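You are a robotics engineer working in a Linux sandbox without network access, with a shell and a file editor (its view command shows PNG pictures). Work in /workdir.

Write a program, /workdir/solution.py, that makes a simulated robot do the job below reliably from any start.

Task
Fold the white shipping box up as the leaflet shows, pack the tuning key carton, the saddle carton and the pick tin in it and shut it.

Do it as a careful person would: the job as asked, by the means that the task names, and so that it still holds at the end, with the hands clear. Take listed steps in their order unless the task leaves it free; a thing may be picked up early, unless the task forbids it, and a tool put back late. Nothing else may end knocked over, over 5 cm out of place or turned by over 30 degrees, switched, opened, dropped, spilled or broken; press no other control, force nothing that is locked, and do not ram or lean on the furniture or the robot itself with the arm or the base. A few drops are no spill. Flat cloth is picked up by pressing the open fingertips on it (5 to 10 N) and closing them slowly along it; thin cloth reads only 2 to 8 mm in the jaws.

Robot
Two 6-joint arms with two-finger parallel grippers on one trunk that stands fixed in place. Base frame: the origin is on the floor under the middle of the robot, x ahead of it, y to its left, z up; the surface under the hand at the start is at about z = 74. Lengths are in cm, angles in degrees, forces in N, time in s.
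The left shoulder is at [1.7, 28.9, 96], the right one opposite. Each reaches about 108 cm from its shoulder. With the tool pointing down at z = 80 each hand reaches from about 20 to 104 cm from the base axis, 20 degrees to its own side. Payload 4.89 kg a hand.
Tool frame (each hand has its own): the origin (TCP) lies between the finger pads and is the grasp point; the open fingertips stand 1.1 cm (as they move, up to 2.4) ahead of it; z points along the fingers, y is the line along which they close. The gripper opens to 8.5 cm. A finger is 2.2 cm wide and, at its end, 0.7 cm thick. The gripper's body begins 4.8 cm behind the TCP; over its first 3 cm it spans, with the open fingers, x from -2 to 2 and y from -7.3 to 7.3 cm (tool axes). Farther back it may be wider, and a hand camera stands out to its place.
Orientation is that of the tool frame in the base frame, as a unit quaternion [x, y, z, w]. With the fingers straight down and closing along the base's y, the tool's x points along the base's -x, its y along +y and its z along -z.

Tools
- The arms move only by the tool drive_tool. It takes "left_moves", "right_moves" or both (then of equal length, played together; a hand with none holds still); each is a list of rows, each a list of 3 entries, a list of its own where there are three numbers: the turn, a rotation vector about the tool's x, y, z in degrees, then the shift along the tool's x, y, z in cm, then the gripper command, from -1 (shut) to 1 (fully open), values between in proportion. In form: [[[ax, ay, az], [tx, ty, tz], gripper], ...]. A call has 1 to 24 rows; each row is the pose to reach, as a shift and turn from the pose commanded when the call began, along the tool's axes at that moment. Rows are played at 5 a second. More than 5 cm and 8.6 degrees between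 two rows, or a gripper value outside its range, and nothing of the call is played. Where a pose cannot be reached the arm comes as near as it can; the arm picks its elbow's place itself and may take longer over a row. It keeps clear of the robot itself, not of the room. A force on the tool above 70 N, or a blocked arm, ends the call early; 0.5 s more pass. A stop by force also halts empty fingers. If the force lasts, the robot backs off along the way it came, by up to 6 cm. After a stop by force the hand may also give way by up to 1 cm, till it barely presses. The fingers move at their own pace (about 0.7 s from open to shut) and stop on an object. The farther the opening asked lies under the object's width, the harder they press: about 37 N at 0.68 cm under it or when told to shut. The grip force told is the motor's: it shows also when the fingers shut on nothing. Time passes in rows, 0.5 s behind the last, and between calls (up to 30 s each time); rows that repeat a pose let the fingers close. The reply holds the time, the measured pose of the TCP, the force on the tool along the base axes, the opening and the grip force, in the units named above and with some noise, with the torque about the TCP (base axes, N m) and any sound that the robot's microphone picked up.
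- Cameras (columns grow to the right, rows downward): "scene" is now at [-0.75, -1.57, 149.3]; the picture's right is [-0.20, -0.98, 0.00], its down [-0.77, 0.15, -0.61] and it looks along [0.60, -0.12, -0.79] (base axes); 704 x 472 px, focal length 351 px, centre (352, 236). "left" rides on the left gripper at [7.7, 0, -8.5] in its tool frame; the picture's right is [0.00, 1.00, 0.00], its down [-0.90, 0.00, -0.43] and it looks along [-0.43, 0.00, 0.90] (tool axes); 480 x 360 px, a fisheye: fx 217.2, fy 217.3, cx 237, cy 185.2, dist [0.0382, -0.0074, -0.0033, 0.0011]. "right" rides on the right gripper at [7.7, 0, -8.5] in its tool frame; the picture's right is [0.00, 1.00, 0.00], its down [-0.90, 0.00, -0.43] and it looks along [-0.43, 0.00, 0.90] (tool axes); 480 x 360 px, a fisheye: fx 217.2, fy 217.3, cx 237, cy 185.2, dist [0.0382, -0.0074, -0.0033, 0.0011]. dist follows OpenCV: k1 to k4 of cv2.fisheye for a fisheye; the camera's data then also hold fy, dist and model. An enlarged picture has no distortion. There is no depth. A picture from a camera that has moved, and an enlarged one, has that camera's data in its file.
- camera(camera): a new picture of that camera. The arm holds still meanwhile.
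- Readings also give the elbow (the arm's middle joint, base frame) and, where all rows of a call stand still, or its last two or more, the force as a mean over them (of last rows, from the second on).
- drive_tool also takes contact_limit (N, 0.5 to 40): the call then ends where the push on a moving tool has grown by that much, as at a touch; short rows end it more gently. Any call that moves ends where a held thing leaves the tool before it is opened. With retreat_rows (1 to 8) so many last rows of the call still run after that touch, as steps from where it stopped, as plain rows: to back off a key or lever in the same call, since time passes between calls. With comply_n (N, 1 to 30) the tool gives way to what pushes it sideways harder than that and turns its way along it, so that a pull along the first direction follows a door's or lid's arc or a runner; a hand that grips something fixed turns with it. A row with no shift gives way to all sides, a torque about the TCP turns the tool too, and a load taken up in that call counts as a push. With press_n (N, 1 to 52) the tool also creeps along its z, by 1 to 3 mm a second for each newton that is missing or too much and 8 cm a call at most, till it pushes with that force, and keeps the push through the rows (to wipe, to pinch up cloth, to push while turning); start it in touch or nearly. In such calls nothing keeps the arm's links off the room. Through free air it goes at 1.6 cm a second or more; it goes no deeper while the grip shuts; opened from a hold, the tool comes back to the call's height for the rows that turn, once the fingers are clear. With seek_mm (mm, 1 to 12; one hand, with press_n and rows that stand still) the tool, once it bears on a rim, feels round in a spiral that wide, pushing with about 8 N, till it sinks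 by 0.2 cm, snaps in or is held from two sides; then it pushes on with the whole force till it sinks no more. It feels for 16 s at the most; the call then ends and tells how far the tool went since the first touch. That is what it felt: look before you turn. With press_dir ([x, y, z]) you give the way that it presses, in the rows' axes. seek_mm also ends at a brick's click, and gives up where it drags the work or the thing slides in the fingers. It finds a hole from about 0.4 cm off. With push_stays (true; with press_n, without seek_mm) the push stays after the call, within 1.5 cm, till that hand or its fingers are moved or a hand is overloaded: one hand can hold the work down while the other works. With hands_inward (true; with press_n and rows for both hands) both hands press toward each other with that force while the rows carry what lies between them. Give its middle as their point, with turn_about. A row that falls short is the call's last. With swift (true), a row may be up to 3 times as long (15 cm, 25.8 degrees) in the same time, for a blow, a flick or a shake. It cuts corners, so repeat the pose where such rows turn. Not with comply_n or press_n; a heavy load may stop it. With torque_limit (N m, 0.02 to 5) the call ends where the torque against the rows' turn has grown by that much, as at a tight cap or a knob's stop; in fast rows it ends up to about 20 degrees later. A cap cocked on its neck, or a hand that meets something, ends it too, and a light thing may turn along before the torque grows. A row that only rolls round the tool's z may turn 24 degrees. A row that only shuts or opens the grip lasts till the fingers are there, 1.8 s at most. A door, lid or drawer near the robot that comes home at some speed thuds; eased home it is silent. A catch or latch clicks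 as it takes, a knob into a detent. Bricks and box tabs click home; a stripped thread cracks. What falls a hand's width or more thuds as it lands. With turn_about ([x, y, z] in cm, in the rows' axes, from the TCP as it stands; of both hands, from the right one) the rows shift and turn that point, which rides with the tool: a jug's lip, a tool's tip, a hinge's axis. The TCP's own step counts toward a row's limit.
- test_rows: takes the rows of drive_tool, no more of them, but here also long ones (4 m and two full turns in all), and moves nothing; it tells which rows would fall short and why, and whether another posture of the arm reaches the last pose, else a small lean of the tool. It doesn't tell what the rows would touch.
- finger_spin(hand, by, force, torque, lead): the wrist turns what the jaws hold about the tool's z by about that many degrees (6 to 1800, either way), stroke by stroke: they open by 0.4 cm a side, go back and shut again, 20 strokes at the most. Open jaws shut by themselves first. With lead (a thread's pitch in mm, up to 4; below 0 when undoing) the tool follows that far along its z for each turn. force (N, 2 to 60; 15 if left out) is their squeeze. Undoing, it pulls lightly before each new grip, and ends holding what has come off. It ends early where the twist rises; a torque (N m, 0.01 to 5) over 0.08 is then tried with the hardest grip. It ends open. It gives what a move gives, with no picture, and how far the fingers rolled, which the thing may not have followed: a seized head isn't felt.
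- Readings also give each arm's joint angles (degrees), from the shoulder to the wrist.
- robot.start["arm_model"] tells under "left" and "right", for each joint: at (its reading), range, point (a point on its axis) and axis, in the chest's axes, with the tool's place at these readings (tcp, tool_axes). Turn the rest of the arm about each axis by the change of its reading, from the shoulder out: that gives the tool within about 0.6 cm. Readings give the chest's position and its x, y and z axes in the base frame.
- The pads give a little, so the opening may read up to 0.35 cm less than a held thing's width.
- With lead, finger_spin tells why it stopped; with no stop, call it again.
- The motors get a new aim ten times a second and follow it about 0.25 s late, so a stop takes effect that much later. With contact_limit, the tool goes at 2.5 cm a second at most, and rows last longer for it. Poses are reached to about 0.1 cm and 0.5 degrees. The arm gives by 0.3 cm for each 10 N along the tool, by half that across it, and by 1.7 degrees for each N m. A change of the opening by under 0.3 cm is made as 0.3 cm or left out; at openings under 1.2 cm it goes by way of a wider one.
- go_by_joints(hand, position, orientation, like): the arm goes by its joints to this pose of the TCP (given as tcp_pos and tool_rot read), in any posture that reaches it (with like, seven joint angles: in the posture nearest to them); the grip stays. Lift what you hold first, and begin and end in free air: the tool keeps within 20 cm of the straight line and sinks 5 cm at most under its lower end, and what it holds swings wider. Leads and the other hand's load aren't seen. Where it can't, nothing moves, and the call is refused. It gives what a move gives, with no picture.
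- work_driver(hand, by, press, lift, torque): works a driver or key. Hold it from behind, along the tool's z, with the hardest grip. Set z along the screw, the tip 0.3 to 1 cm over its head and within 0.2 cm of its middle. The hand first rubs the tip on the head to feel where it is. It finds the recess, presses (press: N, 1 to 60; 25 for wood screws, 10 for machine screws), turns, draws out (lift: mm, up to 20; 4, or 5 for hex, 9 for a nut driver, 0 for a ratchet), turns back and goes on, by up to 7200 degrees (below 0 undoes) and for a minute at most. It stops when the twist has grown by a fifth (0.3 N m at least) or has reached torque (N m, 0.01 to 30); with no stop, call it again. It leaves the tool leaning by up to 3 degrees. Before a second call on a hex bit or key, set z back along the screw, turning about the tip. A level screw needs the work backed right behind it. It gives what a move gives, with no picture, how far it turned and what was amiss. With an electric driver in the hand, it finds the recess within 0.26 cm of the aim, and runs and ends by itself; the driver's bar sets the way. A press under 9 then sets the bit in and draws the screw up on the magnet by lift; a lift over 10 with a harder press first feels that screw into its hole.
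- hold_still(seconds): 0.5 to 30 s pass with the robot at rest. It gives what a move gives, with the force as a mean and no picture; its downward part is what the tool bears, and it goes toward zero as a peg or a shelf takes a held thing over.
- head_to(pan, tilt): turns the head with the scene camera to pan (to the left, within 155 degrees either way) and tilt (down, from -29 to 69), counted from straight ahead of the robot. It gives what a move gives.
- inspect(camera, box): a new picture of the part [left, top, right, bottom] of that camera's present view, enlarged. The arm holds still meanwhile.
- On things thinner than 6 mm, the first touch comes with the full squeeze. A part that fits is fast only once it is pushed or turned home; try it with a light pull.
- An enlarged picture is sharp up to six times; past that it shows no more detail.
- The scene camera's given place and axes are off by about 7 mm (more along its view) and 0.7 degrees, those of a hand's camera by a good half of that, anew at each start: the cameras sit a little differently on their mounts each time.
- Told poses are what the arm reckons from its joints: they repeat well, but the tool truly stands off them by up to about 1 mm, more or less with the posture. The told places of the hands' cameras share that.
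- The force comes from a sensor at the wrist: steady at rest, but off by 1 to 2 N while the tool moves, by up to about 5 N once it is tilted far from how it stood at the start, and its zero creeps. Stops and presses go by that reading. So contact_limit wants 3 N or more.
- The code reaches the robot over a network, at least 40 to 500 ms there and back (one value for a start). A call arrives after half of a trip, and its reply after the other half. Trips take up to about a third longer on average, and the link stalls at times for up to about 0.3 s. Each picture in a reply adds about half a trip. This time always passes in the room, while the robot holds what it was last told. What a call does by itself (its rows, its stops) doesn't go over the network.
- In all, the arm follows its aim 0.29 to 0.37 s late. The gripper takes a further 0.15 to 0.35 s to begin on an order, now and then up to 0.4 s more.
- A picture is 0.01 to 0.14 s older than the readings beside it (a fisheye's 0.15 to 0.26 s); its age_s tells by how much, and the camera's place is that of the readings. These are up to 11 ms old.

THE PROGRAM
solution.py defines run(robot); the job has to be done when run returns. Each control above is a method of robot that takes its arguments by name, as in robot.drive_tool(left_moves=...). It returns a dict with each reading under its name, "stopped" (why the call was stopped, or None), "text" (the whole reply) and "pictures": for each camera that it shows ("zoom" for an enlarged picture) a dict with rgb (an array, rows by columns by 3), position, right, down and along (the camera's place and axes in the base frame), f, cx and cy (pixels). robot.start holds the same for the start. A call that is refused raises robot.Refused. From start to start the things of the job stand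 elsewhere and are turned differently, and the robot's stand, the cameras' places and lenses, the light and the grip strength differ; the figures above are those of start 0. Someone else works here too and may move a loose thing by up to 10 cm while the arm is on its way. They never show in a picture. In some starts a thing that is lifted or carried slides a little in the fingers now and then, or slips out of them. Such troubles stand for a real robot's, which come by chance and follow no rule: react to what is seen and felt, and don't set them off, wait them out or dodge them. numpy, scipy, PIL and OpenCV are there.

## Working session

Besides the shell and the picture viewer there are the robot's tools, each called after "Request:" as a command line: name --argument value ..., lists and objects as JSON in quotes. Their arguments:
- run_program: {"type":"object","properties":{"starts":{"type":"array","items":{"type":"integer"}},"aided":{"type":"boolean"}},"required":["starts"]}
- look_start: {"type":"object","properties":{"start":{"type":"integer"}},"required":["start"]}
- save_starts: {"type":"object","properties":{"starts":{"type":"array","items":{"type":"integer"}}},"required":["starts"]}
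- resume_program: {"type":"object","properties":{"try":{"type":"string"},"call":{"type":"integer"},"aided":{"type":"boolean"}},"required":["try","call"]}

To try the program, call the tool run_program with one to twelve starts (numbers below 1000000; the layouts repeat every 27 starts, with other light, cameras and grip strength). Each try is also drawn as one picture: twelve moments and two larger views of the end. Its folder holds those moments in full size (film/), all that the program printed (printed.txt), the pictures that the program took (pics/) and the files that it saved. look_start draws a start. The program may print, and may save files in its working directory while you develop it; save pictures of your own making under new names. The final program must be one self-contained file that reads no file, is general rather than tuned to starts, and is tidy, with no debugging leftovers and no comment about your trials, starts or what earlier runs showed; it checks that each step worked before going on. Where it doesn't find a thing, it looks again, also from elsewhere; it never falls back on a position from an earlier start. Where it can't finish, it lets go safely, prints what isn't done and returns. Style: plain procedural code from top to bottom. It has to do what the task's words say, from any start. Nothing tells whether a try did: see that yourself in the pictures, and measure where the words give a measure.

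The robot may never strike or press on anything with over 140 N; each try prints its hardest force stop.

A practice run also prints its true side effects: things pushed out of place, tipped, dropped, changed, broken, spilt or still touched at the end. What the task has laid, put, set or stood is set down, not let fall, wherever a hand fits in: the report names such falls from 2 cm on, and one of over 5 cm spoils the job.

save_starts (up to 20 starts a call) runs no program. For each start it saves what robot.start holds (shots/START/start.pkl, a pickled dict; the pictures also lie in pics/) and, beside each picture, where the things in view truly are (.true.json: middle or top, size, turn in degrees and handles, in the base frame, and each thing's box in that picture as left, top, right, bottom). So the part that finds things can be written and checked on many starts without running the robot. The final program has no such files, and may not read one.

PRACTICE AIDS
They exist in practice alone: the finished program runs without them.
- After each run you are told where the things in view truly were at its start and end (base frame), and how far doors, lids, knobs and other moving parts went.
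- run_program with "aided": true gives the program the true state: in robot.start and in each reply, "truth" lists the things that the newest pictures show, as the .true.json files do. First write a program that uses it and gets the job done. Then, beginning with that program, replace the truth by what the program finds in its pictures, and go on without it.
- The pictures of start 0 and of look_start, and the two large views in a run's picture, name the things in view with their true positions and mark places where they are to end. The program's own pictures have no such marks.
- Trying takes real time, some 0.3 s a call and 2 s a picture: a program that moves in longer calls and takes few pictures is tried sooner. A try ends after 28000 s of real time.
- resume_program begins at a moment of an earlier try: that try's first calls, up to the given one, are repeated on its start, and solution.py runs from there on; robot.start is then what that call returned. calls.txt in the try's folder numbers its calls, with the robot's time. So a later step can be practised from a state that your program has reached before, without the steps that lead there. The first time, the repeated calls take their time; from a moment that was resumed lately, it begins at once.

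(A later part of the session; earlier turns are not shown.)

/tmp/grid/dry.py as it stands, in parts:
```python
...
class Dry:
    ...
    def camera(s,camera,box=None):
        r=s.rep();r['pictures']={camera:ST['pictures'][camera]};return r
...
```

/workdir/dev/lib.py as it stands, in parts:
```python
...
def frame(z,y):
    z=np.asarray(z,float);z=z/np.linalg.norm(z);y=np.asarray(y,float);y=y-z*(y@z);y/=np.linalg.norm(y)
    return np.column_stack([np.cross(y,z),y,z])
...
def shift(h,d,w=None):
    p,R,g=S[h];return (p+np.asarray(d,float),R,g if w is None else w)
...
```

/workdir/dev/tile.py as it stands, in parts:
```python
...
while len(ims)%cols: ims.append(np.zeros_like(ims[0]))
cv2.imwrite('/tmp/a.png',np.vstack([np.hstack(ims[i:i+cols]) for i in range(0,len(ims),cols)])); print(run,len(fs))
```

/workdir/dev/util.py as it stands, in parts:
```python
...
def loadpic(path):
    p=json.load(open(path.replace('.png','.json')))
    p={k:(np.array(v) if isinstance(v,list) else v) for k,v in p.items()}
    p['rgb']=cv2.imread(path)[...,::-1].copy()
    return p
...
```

```bash
cd /workdir; cat > dev/p1_base.py <<'E'
"""Fold the white shipping box, pack the two cartons and the tin, and shut it.

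Lengths are in cm and angles in degrees. The box frame has its origin on the
table under the middle of the box floor, with u across the box, v toward the
lid and z up. The place of a thing on the table is (x, y, yaw). A hand pose is
(TCP position, rotation matrix, jaw opening) in the base frame.
"""
import cv2
import numpy as np
from scipy.ndimage import distance_transform_edt, map_coordinates
from scipy.optimize import least_squares
from scipy.spatial.transform import Rotation

TABLE = 74.0
CARD = 0.3
U, V, UP = np.eye(3)
HANDS = ("left", "right")
SHOULDER = {"left": (1.7, 28.9), "right": (1.7, -28.9)}
PARKED = {"left": (45, 42, 100), "right": (42, -64, 100)}

# What is known so far: the last reply, the commanded poses, the cameras'
# corrections, the place of the box and the map of the table.
S = {}


class Trouble(Exception):
    """A step did not work."""


# ---------------------------------------------------------------- geometry

def vec(*values):
    return np.array(values, float)


def sin(angle):
    return np.sin(np.radians(angle))


def cos(angle):
    return np.cos(np.radians(angle))


def turn_about(axis, angle):
    return Rotation.from_rotvec(axis * np.radians(angle)).as_matrix()


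def angle_between(first, second):
    return np.degrees(Rotation.from_matrix(first.T @ second).magnitude())


def wrapped(angle, period=360):
    return (angle + period / 2) % period - period / 2


def placed(points, place):
    """Base-frame position of points of a thing; place may be an array of places."""
    place = np.asarray(place, float)
    shape = place.shape[:-1] + (1,) * (points.ndim - 1)
    x, y, yaw = (place[..., i].reshape(shape) for i in range(3))
    u, v, z = np.moveaxis(points, -1, 0)
    return np.stack(np.broadcast_arrays(x + u * cos(yaw) - v * sin(yaw),
                                        y + u * sin(yaw) + v * cos(yaw), TABLE + z), -1)


def box_axes():
    return turn_about(UP, S["box"][2])


def in_box(point):
    return box_axes().T @ (point - placed(np.zeros(3), S["box"]))


def apart(first, second):
    """How far two places of the box differ, as the mean gap of its two ends."""
    ends = vec((0, -16, 0), (0, 26, 0))
    return np.linalg.norm(placed(ends, first) - placed(ends, second), axis=-1).mean(-1)


def place_grid(xs, ys, yaws):
    return np.stack(np.meshgrid(xs, ys, yaws, indexing="ij"), -1).reshape(-1, 3)


E
cat > dev/p3_vision.py <<'E'
# ---------------------------------------------------------------- seeing the card

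def outline(*lines, z=CARD, spacing=0.5):
    """Samples of card edges, given for u > 0 and mirrored.

    Each sample is three points: on the edge, 1 mm along it and 1 mm outside.
    """
    samples = []
    for line in lines:
        for start, end in zip(line, line[1:]):
            start, end = vec(*start, z), vec(*end, z)
            length = np.linalg.norm(end - start)
            along = (end - start) / length
            for s in np.linspace(0.35, length - 0.35, max(1, int(length / spacing))):
                point = start + s * along
                samples.append([point, point + 0.1 * along, point + 0.1 * np.cross(along, UP)])
    return np.concatenate([samples, np.multiply(samples, (-1, 1, 1))])


FRONT = outline([(0, -18.7), (2.7, -18.7)], [(2.7, -19), (6.3, -19)],
                [(6.3, -18.7), (7.65, -18.7), (7.85, -13.6)])
SIDES = outline([(8.45, -13.33), (12.3, -13.33), (13.28, -11.2), (13.28, -7.3)],
                [(13.45, -7.3), (13.45, 7.3)],
                [(13.28, 7.3), (13.28, 11.2), (12.3, 13.33), (8.45, 13.33)])
WINGS = outline([(8.7, 13.8), (9.4, 14.2), (10.15, 15), (11, 16.2), (12.2, 18.55),
                 (12.2, 24.9), (7.7, 26.6)])
FLAP = outline([(7.2, 27.25), (6.1, 31.72), (0, 31.72)])
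LID = np.concatenate([WINGS, FLAP])
ENDS = np.concatenate([FRONT, LID])
BLANK = np.concatenate([ENDS, SIDES])


def corrected(picture, fix):
    """The picture with its camera shifted by fix[:3] and turned by fix[3:], in its own axes."""
    axes = np.column_stack([picture["right"], picture["down"], picture["along"]])
    right, down, along = (axes @ Rotation.from_rotvec(fix[3:], degrees=True).as_matrix()).T
    return dict(picture, position=picture["position"] + axes @ fix[:3],
                right=right, down=down, along=along)


def take(camera):
    picture = S["robot"].camera(camera=camera)["pictures"][camera]
    picture = dict(picture, camera=camera, rgb=picture["rgb"].astype(np.float32) + 1)
    return corrected(picture, S["fix"][camera])


def project(picture, points):
    """Pixel (column, row) of base-frame points."""
    ray = points - picture["position"]
    x, y, z = ray @ picture["right"], ray @ picture["down"], ray @ picture["along"]
    if picture.get("model") == "fisheye":
        radius = np.hypot(x, y) + 1e-9
        angle = np.minimum(np.arctan2(radius, z), 1.5)
        scale = angle * np.polyval([*picture["dist"][::-1], 1], angle ** 2) / radius
    else:
        scale = 1 / np.maximum(z, 0.1)
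    return np.stack([picture["cx"] - 0.5 + picture["f"] * scale * x,
                     picture["cy"] - 0.5 + picture.get("fy", picture["f"]) * scale * y], -1)


def channel(picture, index, pixels):
    return map_coordinates(picture["rgb"][..., index], [pixels[..., 1], pixels[..., 0]],
                           order=1, cval=1.0)


def card_on_wood(picture, inner, outer):
    """0..1: how clearly the inner pixels show white card and the outer ones wood."""
    red_in, blue_in, red_out, blue_out = (channel(picture, i, pixels)
                                          for pixels in (inner, outer) for i in (0, 2))
    brighter = np.log(blue_in / blue_out) / 0.5
    warmer = np.log(red_out / blue_out * blue_in / red_in) / 0.4
    plausible = (blue_out > 15) & (red_in > 0.85 * blue_in) & (red_in < 1.5 * blue_in)
    return np.clip(np.minimum(brighter, warmer), 0, 1) * plausible


def edge_score(picture, edges, gap):
    """How well outlines, one per candidate, match the picture to within gap."""
    point, outward = edges[..., 0, :], 10 * gap * (edges[..., 2, :] - edges[..., 0, :])
    return card_on_wood(picture, project(picture, point - outward),
                        project(picture, point + outward)).sum(-1)


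def find_edges(picture, pixels, span):
    """Look up to span cm to either side of projected edge samples for the real edge.

    Gives which were found, where, and the picture normals in cm per pixel.
    """
    point, along, outward = pixels[:, 0], pixels[:, 1] - pixels[:, 0], pixels[:, 2] - pixels[:, 0]
    normal = along[:, ::-1] * (1, -1) / (np.linalg.norm(along, axis=1, keepdims=True) + 1e-9)
    scale = 10 * (normal * outward).sum(1)
    normal, scale = normal * np.sign(scale)[:, None], np.abs(scale) + 1e-9
    steps = np.arange(-27, 27.1, 0.5)
    line = point[:, None] + steps[:, None] * normal[:, None]
    blue = channel(picture, 2, line)
    usable = card_on_wood(picture, line[:, :-10], line[:, 10:]) > 0.6
    usable &= np.abs(steps[5:-5]) <= np.maximum(span * scale, 1.5)[:, None]
    best = ((blue[:, 4:-6] - blue[:, 6:-4]) * usable).argmax(1)
    rows = np.arange(len(best))
    window = blue[rows[:, None], best[:, None] + np.arange(11)]
    level = (window - window[:, -1:]) / (window[:, :1] - window[:, -1:] + 1e-6)
    offset = steps[best] + 0.5 * (np.clip(level, 0, 1).sum(1) - 0.5)
    found = usable[rows, best] & (scale > 1.5)
    return found, (point + offset[:, None] * normal)[found], (normal / scale[:, None])[found]


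def fit_edges(model, guess, pictures, spans, stiffness=0.01):
    """Refine the parameters of model(parameters, picture), which gives projected edges.

    Gives the parameters and the Jacobian of the edge samples that match them.
    """
    best = guess = np.asarray(guess, float)
    for span in spans:
        seen = [find_edges(picture, model(best, picture), span) for picture in pictures]

        def misses(values):
            gaps = [((model(values, picture)[found, 0] - pixels) * normals).sum(1)
                    for picture, (found, pixels, normals) in zip(pictures, seen)]
            return np.concatenate(gaps + [stiffness * (values - guess)])

        result = least_squares(misses, best, loss="cauchy", f_scale=span / 6)
        best = result.x
    matched = np.abs(result.fun[:-len(best)]) < 0.12
    plain = least_squares(misses, best, max_nfev=1).jac
    return best, plain[:-len(best)][matched]


def search_box(edges, pictures, centre, radius, turn):
    """The place near centre at which the outline edges(picture) matches best."""
    for step, turn_step in ((2, 6), (0.6, 1.5)):
        offsets = np.arange(-radius, radius + 0.01, step)
        places = centre + place_grid(offsets, offsets, np.arange(-turn, turn + 0.01, turn_step))
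        score = np.zeros(len(places))
        for picture in pictures:
            samples = edges(picture)
            samples = samples[::max(1, len(samples) // 40)]
            score += np.concatenate([edge_score(picture, placed(samples, part), 0.3 + 0.6 * step)
                                     for part in np.array_split(places, 20)])
        centre, radius, turn = places[score.argmax()], 1.5 * step, 1.5 * turn_step
    return centre


def fit_box(edges, pictures, guess):
    """The place of the box and how many edge samples pin down its least certain direction."""
    def model(place, picture):
        return project(picture, placed(edges(picture), place))

    place, jacobian = fit_edges(model, guess, pictures, (1.5, 0.6, 0.3))
    jacobian = jacobian * (1, 1, 5)
    return place, np.linalg.eigvalsh(jacobian.T @ jacobian)[0]


E
cat > /tmp/t1.py <<'E'
import sys,json,pickle,time
exec(''.join(open(f'/workdir/dev/{f}.py').read() for f in('p1_base','p3_vision')))
np.set_printoptions(precision=2,suppress=True,linewidth=200)
out={}
for n in range(27):
    s=pickle.load(open(f'/workdir/shots/{n}/start.pkl','rb'));t=json.load(open(f'/workdir/shots/{n}/pics/000_scene.true.json'))['things']
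    b=[x for x in t if x['name']=='white shipping box'][0];T=vec(*b['centre'][:2],b['yaw'])
    P={c:dict(p,rgb=p['rgb'].astype(np.float32)+1) for c,p in s['pictures'].items()}
    t0=time.time();g=search_box(lambda p:BLANK,[P['scene']],vec(60,-15,180),32,180);t1=time.time()
    o=f'{n} {t1-t0:.1f}s coarse {wrapped(g-T)}'
    for c in P:
        x,q=fit_box(lambda p:BLANK,[P[c]],g);o+=f' {c} {wrapped(x-T)} {q:.0f}'
        if c=='scene': out[n]=x
    print(o,f'{time.time()-t1:.2f}')
pickle.dump(out,open('/tmp/blank.pkl','wb'))
E
python3 /tmp/t1.py
```

```text
0 0.8s coarse [ 0.   0.1 -1. ] scene [-0.42  0.12 -0.79] 59 right [-0.35 -0.19 -0.31] 32 left [-0.05 -0.44 -0.21] 38 0.10
1 0.7s coarse [ 1.2 -0.7  0.5] scene [ 1.11 -0.8   0.77] 50 right [-0.35 -0.22  0.36] 72 left [ 0.72 -0.58  0.62] 47 0.12
2 0.7s coarse [0.5 0.3 0.5] scene [0.51 0.01 0.42] 55 right [-0.1   0.45  0.61] 96 left [0.51 1.14 1.01] 44 0.10
3 0.7s coarse [-1.6 -0.3 -0.5] scene [-1.74  0.33  0.06] 39 right [ 0.32 -0.02  0.82] 62 left [ 0.24 -1.13  0.76] 12 0.15
4 0.6s coarse [0.4 0.6 0. ] scene [ 0.09  0.42 -0.07] 45 right [-0.01  0.3  -0.08] 24 left [-0.15 -0.48  0.28] 60 0.10
5 0.7s coarse [-0.1 -0.4  0. ] scene [ 0.29 -0.23  0.32] 43 right [1.3  0.16 0.48] 56 left [0.15 0.43 0.53] 48 0.08
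6 0.6s coarse [-1.1  0.2  0.5] scene [-1.11  0.36  0.04] 42 right [-0.26 -0.4   0.16] 59 left [ 0.5  -0.26  0.53] 38 0.08
7 0.7s coarse [-0.6  0.4  0. ] scene [-0.71  0.28  0.32] 42 right [0.24 0.12 0.21] 32 left [ 0.25 -0.39  0.16] 52 0.10
8 0.6s coarse [-0.7  0.1 -0.5] scene [-0.65 -0.18 -0.51] 75 right [ 0.17 -0.46 -0.16] 25 left [-0.36  0.74 -0.36] 39 0.09
9 0.7s coarse [-0.1 -0.5  0. ] scene [-0.31 -0.64  0.64] 74 right [-0.31 -0.04  0.4 ] 36 left [-0.26 -0.01  0.79] 52 0.10
10 0.6s coarse [-0.4 -1.2  0.5] scene [-0.52 -0.92  0.27] 25 right [ 0.09 -0.32  0.02] 45 left [0.17 0.21 0.38] 58 0.09
11 0.7s coarse [-0.5 -0.9  0.5] scene [-0.57 -0.46  0.49] 50 right [0.45 0.24 0.41] 43 left [0.   0.39 0.33] 42 0.09
12 0.7s coarse [-1.7  0.6  1. ] scene [-1.54  0.46 -0.  ] 64 right [ 0.2   0.58 -0.62] 42 left [ 0.07 -0.73 -0.17] 23 0.10
13 0.8s coarse [0.5 0.7 1. ] scene [0.46 0.55 0.35] 57 right [0.14 0.19 0.52] 44 left [0.21 0.39 0.62] 37 0.10
14 0.7s coarse [1.5 0.1 0. ] scene [ 1.56 -0.08 -0.87] 68 right [-0.42 -0.71 -0.18] 38 left [ 0.35 -0.54 -0.46] 32 0.13
15 0.7s coarse [-1.5 -0.2  0. ] scene [-1.56 -0.05  0.55] 26 right [ 0.12 -0.24  0.13] 61 left [ 0.23 -0.08  0.13] 37 0.11
16 0.8s coarse [-1.3  1.1  1.5] scene [-1.58  0.93  0.86] 32 right [ 0.09 -0.25 -0.36] 52 left [ 0.51 -0.38 -0.24] 42 0.10
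17 0.8s coarse [-1.1  0.7  0. ] scene [-1.16  0.81  0.19] 41 right [-0.3  -0.12  0.5 ] 55 left [ 0.44 -0.19  0.48] 59 0.09
18 0.7s coarse [-1.  -2.   0.5] scene [-0.61 -1.75  0.23] 57 right [-0.2  -0.22  0.31] 44 left [-0.24 -0.16 -0.47] 44 0.10
19 0.7s coarse [1.2 0.7 1. ] scene [1.   0.74 1.03] 73 right [ 0.3  -0.22 -0.18] 47 left [-0.41  0.08 -0.01] 46 0.10
20 0.7s coarse [1.  0.1 1. ] scene [ 0.97 -0.07 -0.01] 58 right [-0.26  0.63 -0.14] 29 left [ 0.19 -0.36 -0.68] 39 0.11
21 0.7s coarse [ 1.  -0.6 -1. ] scene [ 0.73 -0.44 -1.24] 61 right [ 0.17 -0.28 -0.67] 49 left [-0.47 -0.94  0.17] 30 0.10
22 0.7s coarse [ 1.2 -0.1  0. ] scene [ 1.02 -0.08  0.25] 74 right [ 0.29 -0.19  0.75] 45 left [ 0.77 -0.25  0.6 ] 42 0.08
23 0.7s coarse [0.6 0.1 1. ] scene [0.68 0.08 0.58] 64 right [0.84 0.36 0.48] 32 left [-0.1   0.09  0.23] 63 0.09
24 0.7s coarse [-0.3 -0.1  0.5] scene [-0.4   0.05 -0.17] 48 right [-0.51  0.21  0.42] 18 left [-0.04  0.23 -0.15] 66 0.10
25 0.7s coarse [-0.4 -0.9  0. ] scene [-0.57 -1.17  0.1 ] 66 right [0.49 0.21 0.42] 40 left [0.28 0.   0.16] 60 0.10
26 0.6s coarse [-0.3 -0.3  1. ] scene [-0.55 -0.18  0.34] 87 right [-0.09  0.12  0.06] 42 left [0.3  0.53 0.7 ] 42 0.09
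```

```bash
cd /workdir; cat > dev/p4_plan.py <<'E'
# ---------------------------------------------------------------- room on the table

MAP_CORNER, MAP_CELL, MAP_SHAPE = vec(5, -100), 0.5, (220, 320)
RIM = BLANK[::4, 0]
DRAG_POINTS = vec(-16, 3, 22, 29.5)


def map_cells(points):
    return np.round((points[..., :2] - MAP_CORNER) / MAP_CELL).astype(np.int32)


def map_table(picture):
    """Note how far each spot is from anything that is not bare wood, and from the table's edge."""
    xy = MAP_CORNER + MAP_CELL * np.moveaxis(np.indices(MAP_SHAPE), 0, -1)
    pixels = project(picture, np.dstack([xy, np.full(MAP_SHAPE, TABLE)]))
    red, green, blue = (np.log(channel(picture, i, pixels)) for i in range(3))
    colour = np.dstack([(red - blue) / 0.2, (red - green) / 0.12, red / 0.45])
    blank = np.zeros(MAP_SHAPE, np.uint8)
    for part in (BLANK[BLANK[:, 0, 1] < 0], SIDES, WINGS, FLAP):
        cv2.fillConvexPoly(blank, cv2.convexHull(map_cells(placed(part[:, 0], S["box"]))[:, ::-1]), 1)
    from_blank = distance_transform_edt(1 - blank) * MAP_CELL
    wood = np.median(colour[(from_blank > 2) & (from_blank < 8)], axis=0)
    bare = (np.abs(colour - wood).max(-1) < 1) | (from_blank < 1.6)
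    _, labels = cv2.connectedComponents(cv2.morphologyEx(bare.astype(np.uint8), cv2.MORPH_OPEN,
                                                         np.ones((7, 7), np.uint8)))
    bare = labels == np.median(labels[blank > 0])
    table = np.zeros(MAP_SHAPE, np.uint8)
    cv2.fillConvexPoly(table, cv2.convexHull(np.argwhere(bare & (from_blank > 4))[:, ::-1]), 1)
    near_edge = (np.cumsum(table, axis=0) < 8) & table.any(axis=0)
    S["clear"] = distance_transform_edt(bare | near_edge) * MAP_CELL
    S["on table"] = distance_transform_edt(table) * MAP_CELL


def room(kind, points):
    cells = np.clip(map_cells(points), 0, np.subtract(MAP_SHAPE, 1))
    return S[kind][cells[..., 0], cells[..., 1]]


def work_margin(places):
    """How much room and reach is to spare for folding with the box at these places."""
    fingers = vec((16.5, 1.5, 0), (16.5, -1.5, 0), (-16.5, 0, 0), (-20, 2, 0), (-20, -2, 0),
                  (2, -22, 0), (-2, -22, 0), (2, -25, 0), (-2, -25, 0), (2, 30, 0), (-2, 30, 0))
    x, y, yaw = np.moveaxis(places, -1, 0)
    return np.min([room("clear", placed(np.concatenate([RIM, fingers]), places)).min(-1) - 1,
                   room("on table", placed(fingers, places)).min(-1) - 2,
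                   x - np.interp(y, [-27, -10], [54, 46]), 63 - x, y + 28, -y,
                   (16 - np.abs(wrapped(yaw - 166))) / 2], axis=0)


def best_work_place():
    places = place_grid(np.arange(46, 63.0), np.arange(-27, 0.0), np.arange(152, 181.0, 2))
    return places[np.argmax(np.minimum(work_margin(places), 3) - 0.03 * apart(places, S["box"]))]


def dragged(places, v, shift):
    """Where the blank comes to lie when its point (0, v) is pulled by a short shift."""
    x, y, yaw = np.moveaxis(places, -1, 0)
    dx, dy = np.moveaxis(shift, -1, 0)
    arm = v - 5
    new_yaw = yaw - np.degrees(arm * (sin(yaw) * dy + cos(yaw) * dx) / (arm ** 2 + 400))
    return np.stack([x + dx + v * (sin(new_yaw) - sin(yaw)),
                     y + dy - v * (cos(new_yaw) - cos(yaw)), new_yaw], -1)


def plan_drag(goal):
    """The first of the straight drags that best bring the blank to goal: (v, shift)."""
    v = np.repeat(DRAG_POINTS, 24)
    heading = np.tile(np.arange(0, 360, 15), len(DRAG_POINTS))
    stride = 1.25 * np.stack([cos(heading), sin(heading)], -1)
    starts, costs, firsts = S["box"][None], np.zeros(1), None
    best_total, best = np.inf, None
    for _ in range(5):
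        places, cost, ends = starts[:, None], costs[:, None] + 1.0, []
        for count in range(1, 25):
            places = dragged(places, v, stride)
            finger = places[..., :2] + v[:, None] * np.stack([-sin(places[..., 2]),
                                                              cos(places[..., 2])], -1)
            span = np.array([np.linalg.norm(finger - SHOULDER[hand], axis=-1) for hand in HANDS])
            unsafe = (span.min(0) < 38) | (span.min(0) > 88) | (room("on table", finger) < 3)
            crowding = np.maximum(2.5 - room("clear", placed(RIM, places)).min(-1), 0)
            overhang = np.maximum(10 - room("on table", placed(vec(0, 5, 0), places)), 0)
            cost = cost + 0.02 + 0.5 * crowding ** 2 + overhang + 100 * unsafe
            first = np.column_stack([v, count * stride])[None] if firsts is None else firsts[:, None]
            ends.append(np.dstack([places, cost, np.broadcast_to(first, places.shape)]))
        ends = np.reshape(ends, (-1, 7))
        total = ends[:, 3] + 1.5 * apart(ends[:, :3], goal)
        ends, lowest = ends[np.argsort(total)[:5000]], total.min()
        if lowest < best_total:
            best_total, best = lowest, ends[0, 4:]
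        _, distinct = np.unique(np.round(ends[:, :3] / (3, 3, 8)), axis=0, return_index=True)
        ends = ends[np.sort(distinct)[:30]]
        starts, costs, firsts = ends[:, :3], ends[:, 3], ends[:, 4:]
    return best[0], best[1:]


E
cat > /tmp/t2.py <<'E'
import sys,json,pickle,time
exec(''.join(open(f'/workdir/dev/{f}.py').read() for f in('p1_base','p3_vision','p4_plan')))
np.set_printoptions(precision=1,suppress=True,linewidth=200)
out=pickle.load(open('/tmp/blank.pkl','rb'));ims=[];rng=np.random.default_rng(0)
for n in [int(a) for a in sys.argv[1:]] or range(27):
    s=pickle.load(open(f'/workdir/shots/{n}/start.pkl','rb'));p=s['pictures']['scene'];p=dict(p,rgb=p['rgb'].astype(np.float32)+1)
    S['box']=out[n];map_table(p);g=best_work_place();o=f"{n} {S['box']} -> {g} m={work_margin(g):.1f} "
    xy = MAP_CORNER + MAP_CELL * np.moveaxis(np.indices(MAP_SHAPE), 0, -1);pix=project(p,np.dstack([xy,np.full(MAP_SHAPE,TABLE)]))
    im=np.dstack([channel(p,i,pix) for i in(2,1,0)]).astype(np.uint8);im[S['clear']==0]=im[S['clear']==0]//2+np.uint8([0,0,100]);im[(S['on table']>0)&(S['on table']<.8)]=(255,0,0)
    t0=time.time();k=0;mc=9
    while work_margin(S['box'])<min(1,work_margin(g)-1) and k<9:
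        v,d=plan_drag(g);k+=1;o+=f'({v:.0f}:{np.linalg.norm(d):.0f})'
        a=placed(vec(0,v,0),S['box']);d=d*(1+.08*rng.normal());cv2.arrowedLine(im,tuple(map_cells(a)[::-1].tolist()),tuple(map_cells(a[:2]+d)[::-1].tolist()),(0,255,255))
        for i in range(10): S['box']=dragged(S['box'],v,d/10);mc=min(mc,room('clear',placed(RIM,S['box'])).min())
    for c in map_cells(placed(BLANK[:,0],S['box'])): im[c[0],c[1]]=(0,255,0)
    print(o,f"end m={work_margin(S['box']):.1f} minclear {mc:.1f} {time.time()-t0:.1f}s")
    im=im[::-1,::-1].copy();cv2.putText(im,str(n),(3,20),0,.7,(255,255,255),2);ims.append(im)
while len(ims)%5: ims.append(ims[0]*0)
cv2.imwrite('/tmp/a.png',np.vstack([np.hstack(ims[i:i+5]) for i in range(0,len(ims),5)]))
E
python3 /tmp/t2.py
```

```text
0 [ 58.2 -21.6 138.2] -> [ 52. -21. 162.] m=0.6 (-16:12)(22:4) end m=0.4 minclear 1.5 1.6s
1 [ 59.9 -10.5 172.8] -> [ 57. -16. 156.] m=2.0 (-16:4)(22:9) end m=1.5 minclear 2.5 1.5s
2 [ 66.6 -17.9  49.4] -> [ 60. -12. 156.] m=3.0 (22:30)(-16:24)(-16:18)(22:6) end m=2.6 minclear 2.0 3.1s
3 [ 71.9 -12.4 167.1] -> [ 60. -21. 158.] m=3.0 (22:11)(3:6) end m=2.1 minclear 2.1 1.5s
4 [ 52.3 -14.  209.9] -> [ 54. -18. 156.] m=1.1 (22:16)(-16:20)(22:4) end m=0.1 minclear 0.5 2.4s
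5 [ 59.8  -7.4 117.3] -> [ 49.  -5. 174.] m=2.6 (22:14)(-16:24)(3:2)(22:8) end m=2.2 minclear 2.0 2.8s
6 [ 58.  -12.2 106. ] -> [ 60. -21. 156.] m=3.0 (3:4)(22:26)(22:14)(-16:8) end m=2.3 minclear 2.5 3.1s
7 [ 59.9 -22.5 186.3] -> [ 55. -26. 160.] m=1.0 (30:5)(30:12)(-16:1) end m=1.0 minclear 1.8 2.0s
8 [ 67.4 -28.1 178.5] -> [ 62. -27. 152.] m=1.0 (22:10)(22:9)(3:4) end m=0.6 minclear 1.5 2.1s
9 [ 67.8 -19.9 138.6] -> [ 56. -25. 176.] m=2.9 (-16:21)(30:8) end m=1.9 minclear 2.5 1.3s
10 [ 48.5  -9.9 130.3] -> [ 51. -14. 156.] m=3.0 (3:11)(-16:21)(3:8) end m=1.3 minclear 3.9 2.3s
11 [ 53.3 -26.6 172.5] -> [ 55. -27. 162.] m=1.0 (-16:9)(3:5) end m=0.7 minclear 2.5 1.4s
12 [ 63.6 -21.1 122. ] -> [ 58. -24. 156.] m=3.0 (-16:15)(22:12) end m=3.0 minclear 2.5 1.6s
13 [ 56.  -11.7 149.4] -> [ 56. -12. 156.] m=3.0 (30:4) end m=2.2 minclear 4.9 0.7s
14 [ 66.1  -7.2 170.1] -> [ 60. -14. 166.] m=3.0 (22:5)(3:5) end m=2.5 minclear 2.5 1.3s
15 [ 69.3 -10.8 165.5] -> [ 60. -15. 172.] m=3.0 (3:12) end m=1.9 minclear 2.1 0.7s
16 [ 55.1  -9.8 111.9] -> [ 58. -18. 156.] m=3.0 (3:4)(22:24)(3:4)(-16:4) end m=2.5 minclear 1.0 2.9s
17 [ 53.3  -9.7 192.2] -> [ 53. -18. 156.] m=3.0 (22:14)(-16:12) end m=2.5 minclear 2.5 1.5s
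18 [ 59.  -19.4 154.2] -> [ 53. -22. 158.] m=1.1 (3:6) end m=0.9 minclear 2.1 0.7s
19 [ 62.4  -7.8 180. ] -> [ 57. -12. 156.] m=3.0 (30:11)(30:5) end m=2.8 minclear 2.5 1.4s
20 [ 65.4 -13.2  83. ] -> [ 57. -20. 156.] m=3.0 (22:30)(-16:18)(30:2) end m=2.3 minclear 1.0 2.2s
21 [ 71.1  -1.4 167.8] -> [ 59.  -3. 176.] m=3.0 (3:14) end m=2.5 minclear 2.0 0.7s
22 [ 57.2 -13.6 126.2] -> [ 50. -12. 158.] m=2.5 (22:6)(-16:16) end m=1.2 minclear 2.7 1.5s
23 [ 63.5 -17.6 122.6] -> [ 60. -23. 156.] m=3.0 (30:22)(3:8) end m=3.2 minclear 3.9 1.5s
24 [ 59.3  -2.8 201.8] -> [ 59.  -7. 168.] m=3.2 (30:18)(-16:8) end m=3.2 minclear 2.5 1.4s
25 [ 61.8  -6.7 153.1] -> [ 52. -13. 156.] m=3.0 (3:11) end m=2.4 minclear 3.4 0.8s
26 [ 60.4 -14.9  77.3] -> [ 58. -22. 156.] m=3.0 (22:10)(-16:10)(3:11)(-16:16)(22:18)(-16:9) end m=3.0 minclear 1.5 4.5s
```

View /tmp/a.png

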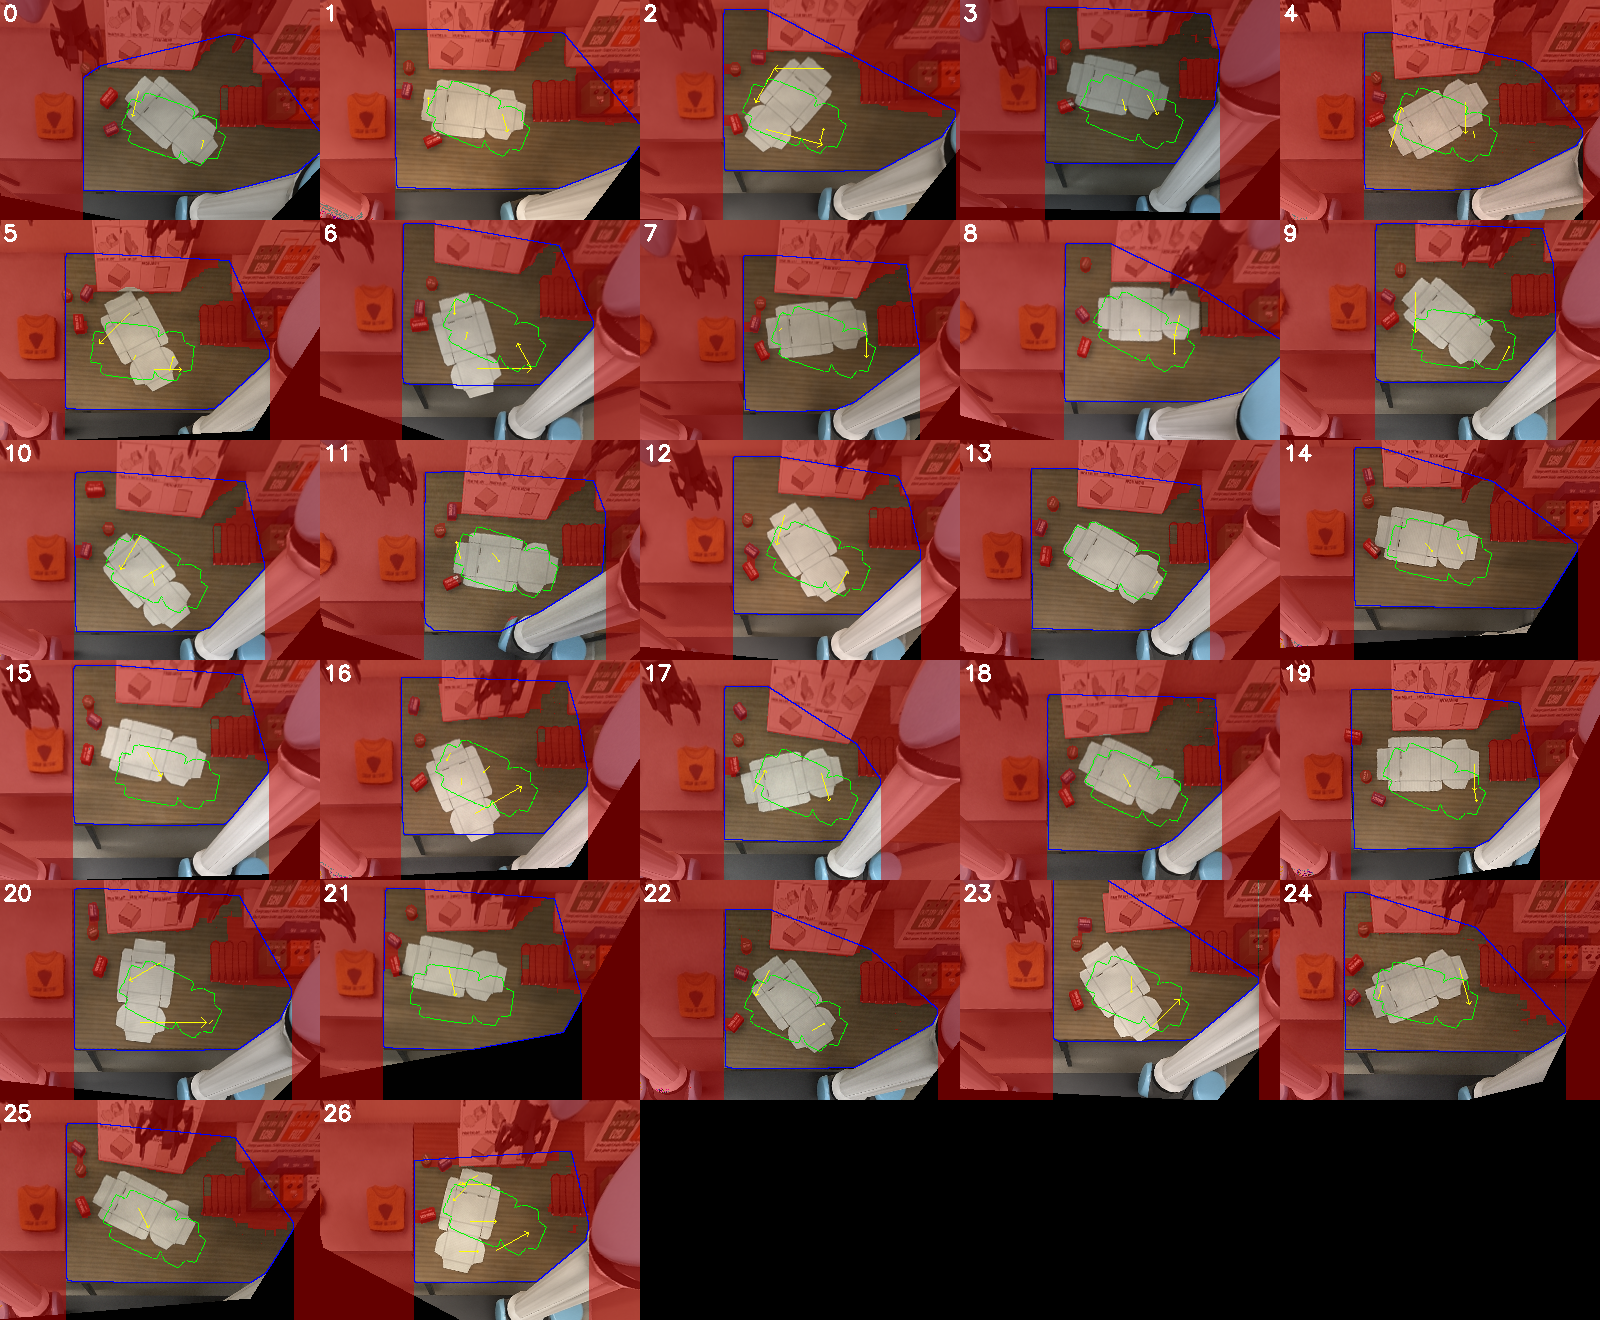

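```bash
cd /workdir
cat > /tmp/lay.py <<'E'
import numpy as np,itertools
from scipy.optimize import minimize
np.set_printoptions(precision=2,suppress=True,linewidth=200)
def R(a): return np.array([[np.cos(a),np.sin(a)],[-np.sin(a),np.cos(a)]])
sq=np.array([[1,1],[1,-1],[-1,-1],[-1,1.]]);ci=np.array([[np.cos(a),np.sin(a)] for a in np.arange(24)*np.pi/12])
DIRS=np.array([[np.cos(a),np.sin(a)] for a in np.arange(72)*np.pi/36])
def gap(A,B): return ((B@DIRS.T).min(0)-(A@DIRS.T).max(0)).max()
def margins(x,order,sw):
    half=[(4,2.25),(3,2) if sw else (2,3),(2.6,2.6)];out=[];P=[]
    for i in range(3): P.append((ci if i==2 else sq)*half[i]@R(x[3*i+2])+x[3*i:3*i+2])
    for i in range(3):
        p=P[i];out+=[6.8-abs(p[:,0]).max()+.45,p[:,1].min()+5.6+.45,6-p[:,1].max()+.45]
        for s in(1,-1):
            f=(sq*[1.1,.55]+[0,s*(half[i][1]+.55)])@R(x[3*i+2])+x[3*i:3*i+2]
            g=(np.array([[1.4,s*(half[i][1]+3.0)],[-1.4,s*(half[i][1]+3.0)]]))@R(x[3*i+2])+x[3*i:3*i+2]
            out+=[8-abs(g[:,0]).max(),g[:,1].min()+6.85,max(7.15-g[:,1].max(),2.25-abs(g[:,0]).max())]
            for j in order[:order.index(i)]: out.append(gap(f,P[j]))
    for i,j in((0,1),(0,2),(1,2)): out.append(gap(P[i],P[j]))
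    return np.array(out)
rng=np.random.default_rng(0);res=[]
for it in range(150):
    order=list(rng.permutation(3));sw=it%2
    x=np.r_[np.concatenate([[rng.uniform(-4,4),rng.uniform(-3,3),rng.choice([0,np.pi/2,rng.uniform(0,3.14)])] for i in range(3)]),-2]
    r=minimize(lambda x:-x[9],x,jac=lambda x:-np.eye(10)[9],constraints=dict(type='ineq',fun=lambda x:margins(x,order,sw)-x[9]),method='SLSQP',options=dict(maxiter=40))
    res.append((margins(r.x,order,sw).min(),order,sw,r.x[:9].reshape(3,3)*[1,1,57.3]))
res.sort(key=lambda r:-r[0])
for r in res[:12]: print(round(r[0],2),[int(k) for k in r[1]],r[2],r[3].ravel())
E
time python3 /tmp/lay.py
```

```text
0.45 [1, 2, 0] 0 [  2.27   2.51  20.01   1.54  -3.59  90.01  -4.2   -0.3  162.53]
0.44 [2, 0, 1] 0 [  2.81  -1.14  -0.     0.68   3.85  93.07  -4.22  -0.61 -21.25]
0.38 [0, 2, 1] 0 [ -2.3    1.67  35.     4.87   0.77   0.     0.03  -3.09 111.83]
0.38 [2, 0, 1] 0 [ -1.91   2.84 -15.31   4.87   0.7  180.01   0.02  -3.09 111.83]
0.37 [2, 1, 0] 0 [  1.93   2.84  15.48  -4.86   0.72  -0.25   0.03  -3.09 111.44]
0.37 [0, 2, 1] 0 [  2.62  -1.14  52.27  -1.63   4.08  90.01  -3.77  -0.88 -28.01]
0.33 [0, 2, 1] 0 [ -2.48  -1.09 -15.     4.92  -0.52   0.     0.2    3.54  69.33]
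0.32 [2, 1, 0] 0 [  2.93  -1.28 180.01  -1.3    3.71  81.52  -3.98  -0.88  25.81]
0.31 [1, 0, 2] 0 [  1.79   2.73 195.3   -4.03  -0.02  15.     1.79  -2.8  113.75]
0.31 [2, 1, 0] 0 [-2.52  1.72 45.    0.64 -3.74 90.01  4.34  1.07 12.5 ]
0.29 [0, 1, 2] 0 [ -2.67  -1.25 -50.     4.96  -0.56  -0.     0.31   3.57   9.13]
0.28 [0, 1, 2] 0 [ -2.66  -1.21 -53.66   4.97  -0.57  -0.     0.34   3.58 189.54]
real	0m15.718s
user	0m15.823s
sys	0m0.032s
```

```bash
cd /workdir; cat > /tmp/v.py <<'E'
import json,cv2,numpy as np
ims=[]
for name in('tuning key carton','saddle carton','pick tin'):
    c=[]
    for n in range(27):
        for t in json.load(open(f'shots/{n}/pics/000_left.true.json'))['things']:
            if t['name']==name: b=t['box'];c.append(((b[2]-b[0])*(b[3]-b[1]),n,b))
    c.sort(reverse=True);row=[]
    for _,n,b in c[:10:2]:
        im=cv2.copyMakeBorder(cv2.imread(f'shots/{n}/pics/000_left.png'),50,50,50,50,0);x,y=(b[0]+b[2])//2+50,(b[1]+b[3])//2+50
        row.append(cv2.resize(im[y-40:y+40,x-40:x+40],None,fx=3.5,fy=3.5,interpolation=cv2.INTER_CUBIC))
    ims.append(np.hstack(row))
cv2.imwrite('/tmp/a.png',np.vstack(ims))
E
python3 /tmp/v.py
```

```text
Traceback (most recent call last):
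  File "/tmp/v.py", line 7, in <module>
    if t['name']==name: b=t['box'];c.append(((b[2]-b[0])*(b[3]-b[1]),n,b))
                          ~^^^^^^^
KeyError: 'box'
```

View /tmp/a.png

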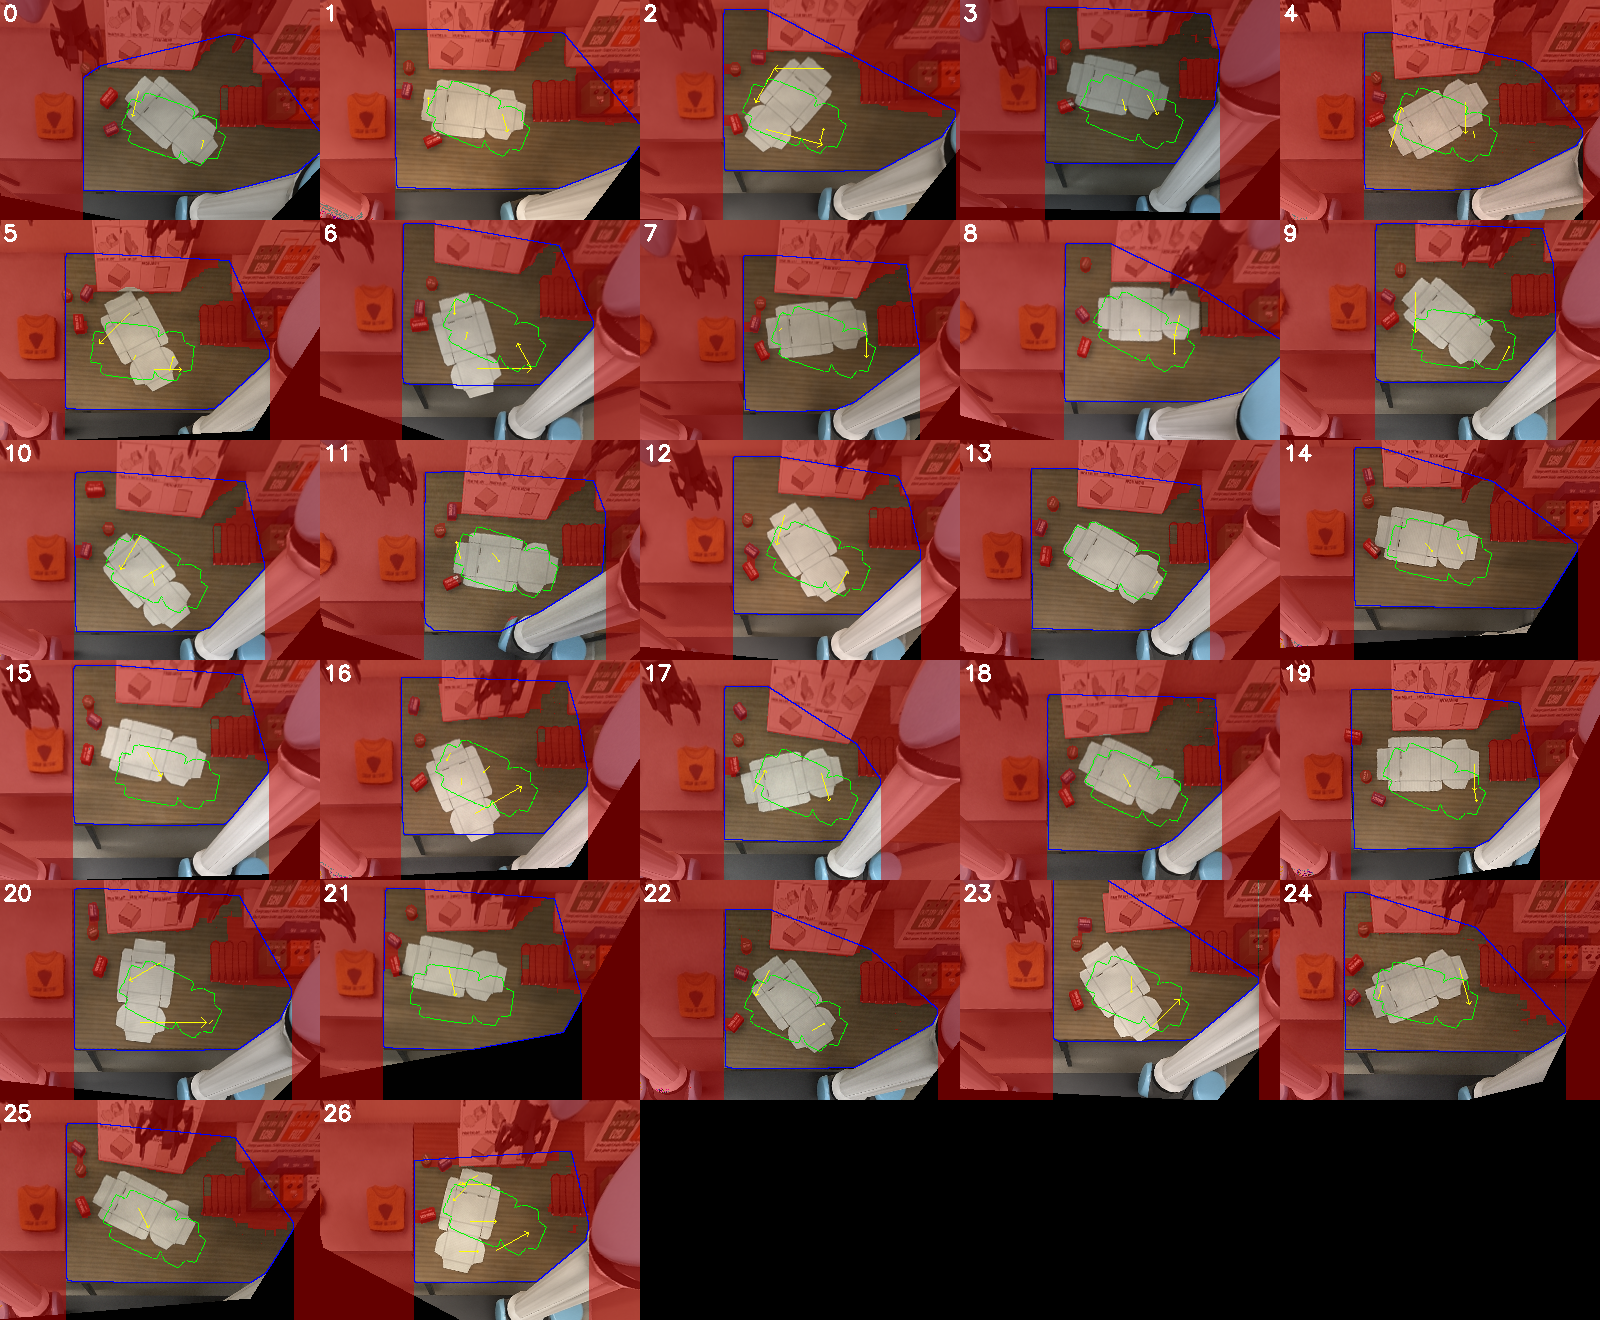

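```bash
cd /workdir; cat > /tmp/v.py <<'E'
import json,cv2,numpy as np,sys
sys.path.insert(0,'dev');from util import *
ims=[]
for name in('tuning key carton','saddle carton','pick tin'):
    c=[]
    for n in range(27):
        p=loadpic(f'shots/{n}/pics/000_left.png')
        for t in json.load(open(f'shots/{n}/pics/000_left.true.json'))['things']:
            if t['name']==name: c.append((np.linalg.norm(p['position']-t['centre']),n,project(p,np.array(t['centre'])).astype(int)))
    c.sort(key=lambda a:a[0]);row=[]
    for _,n,b in c[:10:2]:
        im=cv2.copyMakeBorder(cv2.imread(f'shots/{n}/pics/000_left.png'),50,50,50,50,0);x,y=b+50
        row.append(cv2.resize(im[y-40:y+40,x-40:x+40],None,fx=3,fy=3,interpolation=cv2.INTER_CUBIC))
    ims.append(np.hstack(row))
cv2.imwrite('/tmp/a.png',np.vstack(ims))
E
python3 /tmp/v.py && echo ok
```

```text
ok
```

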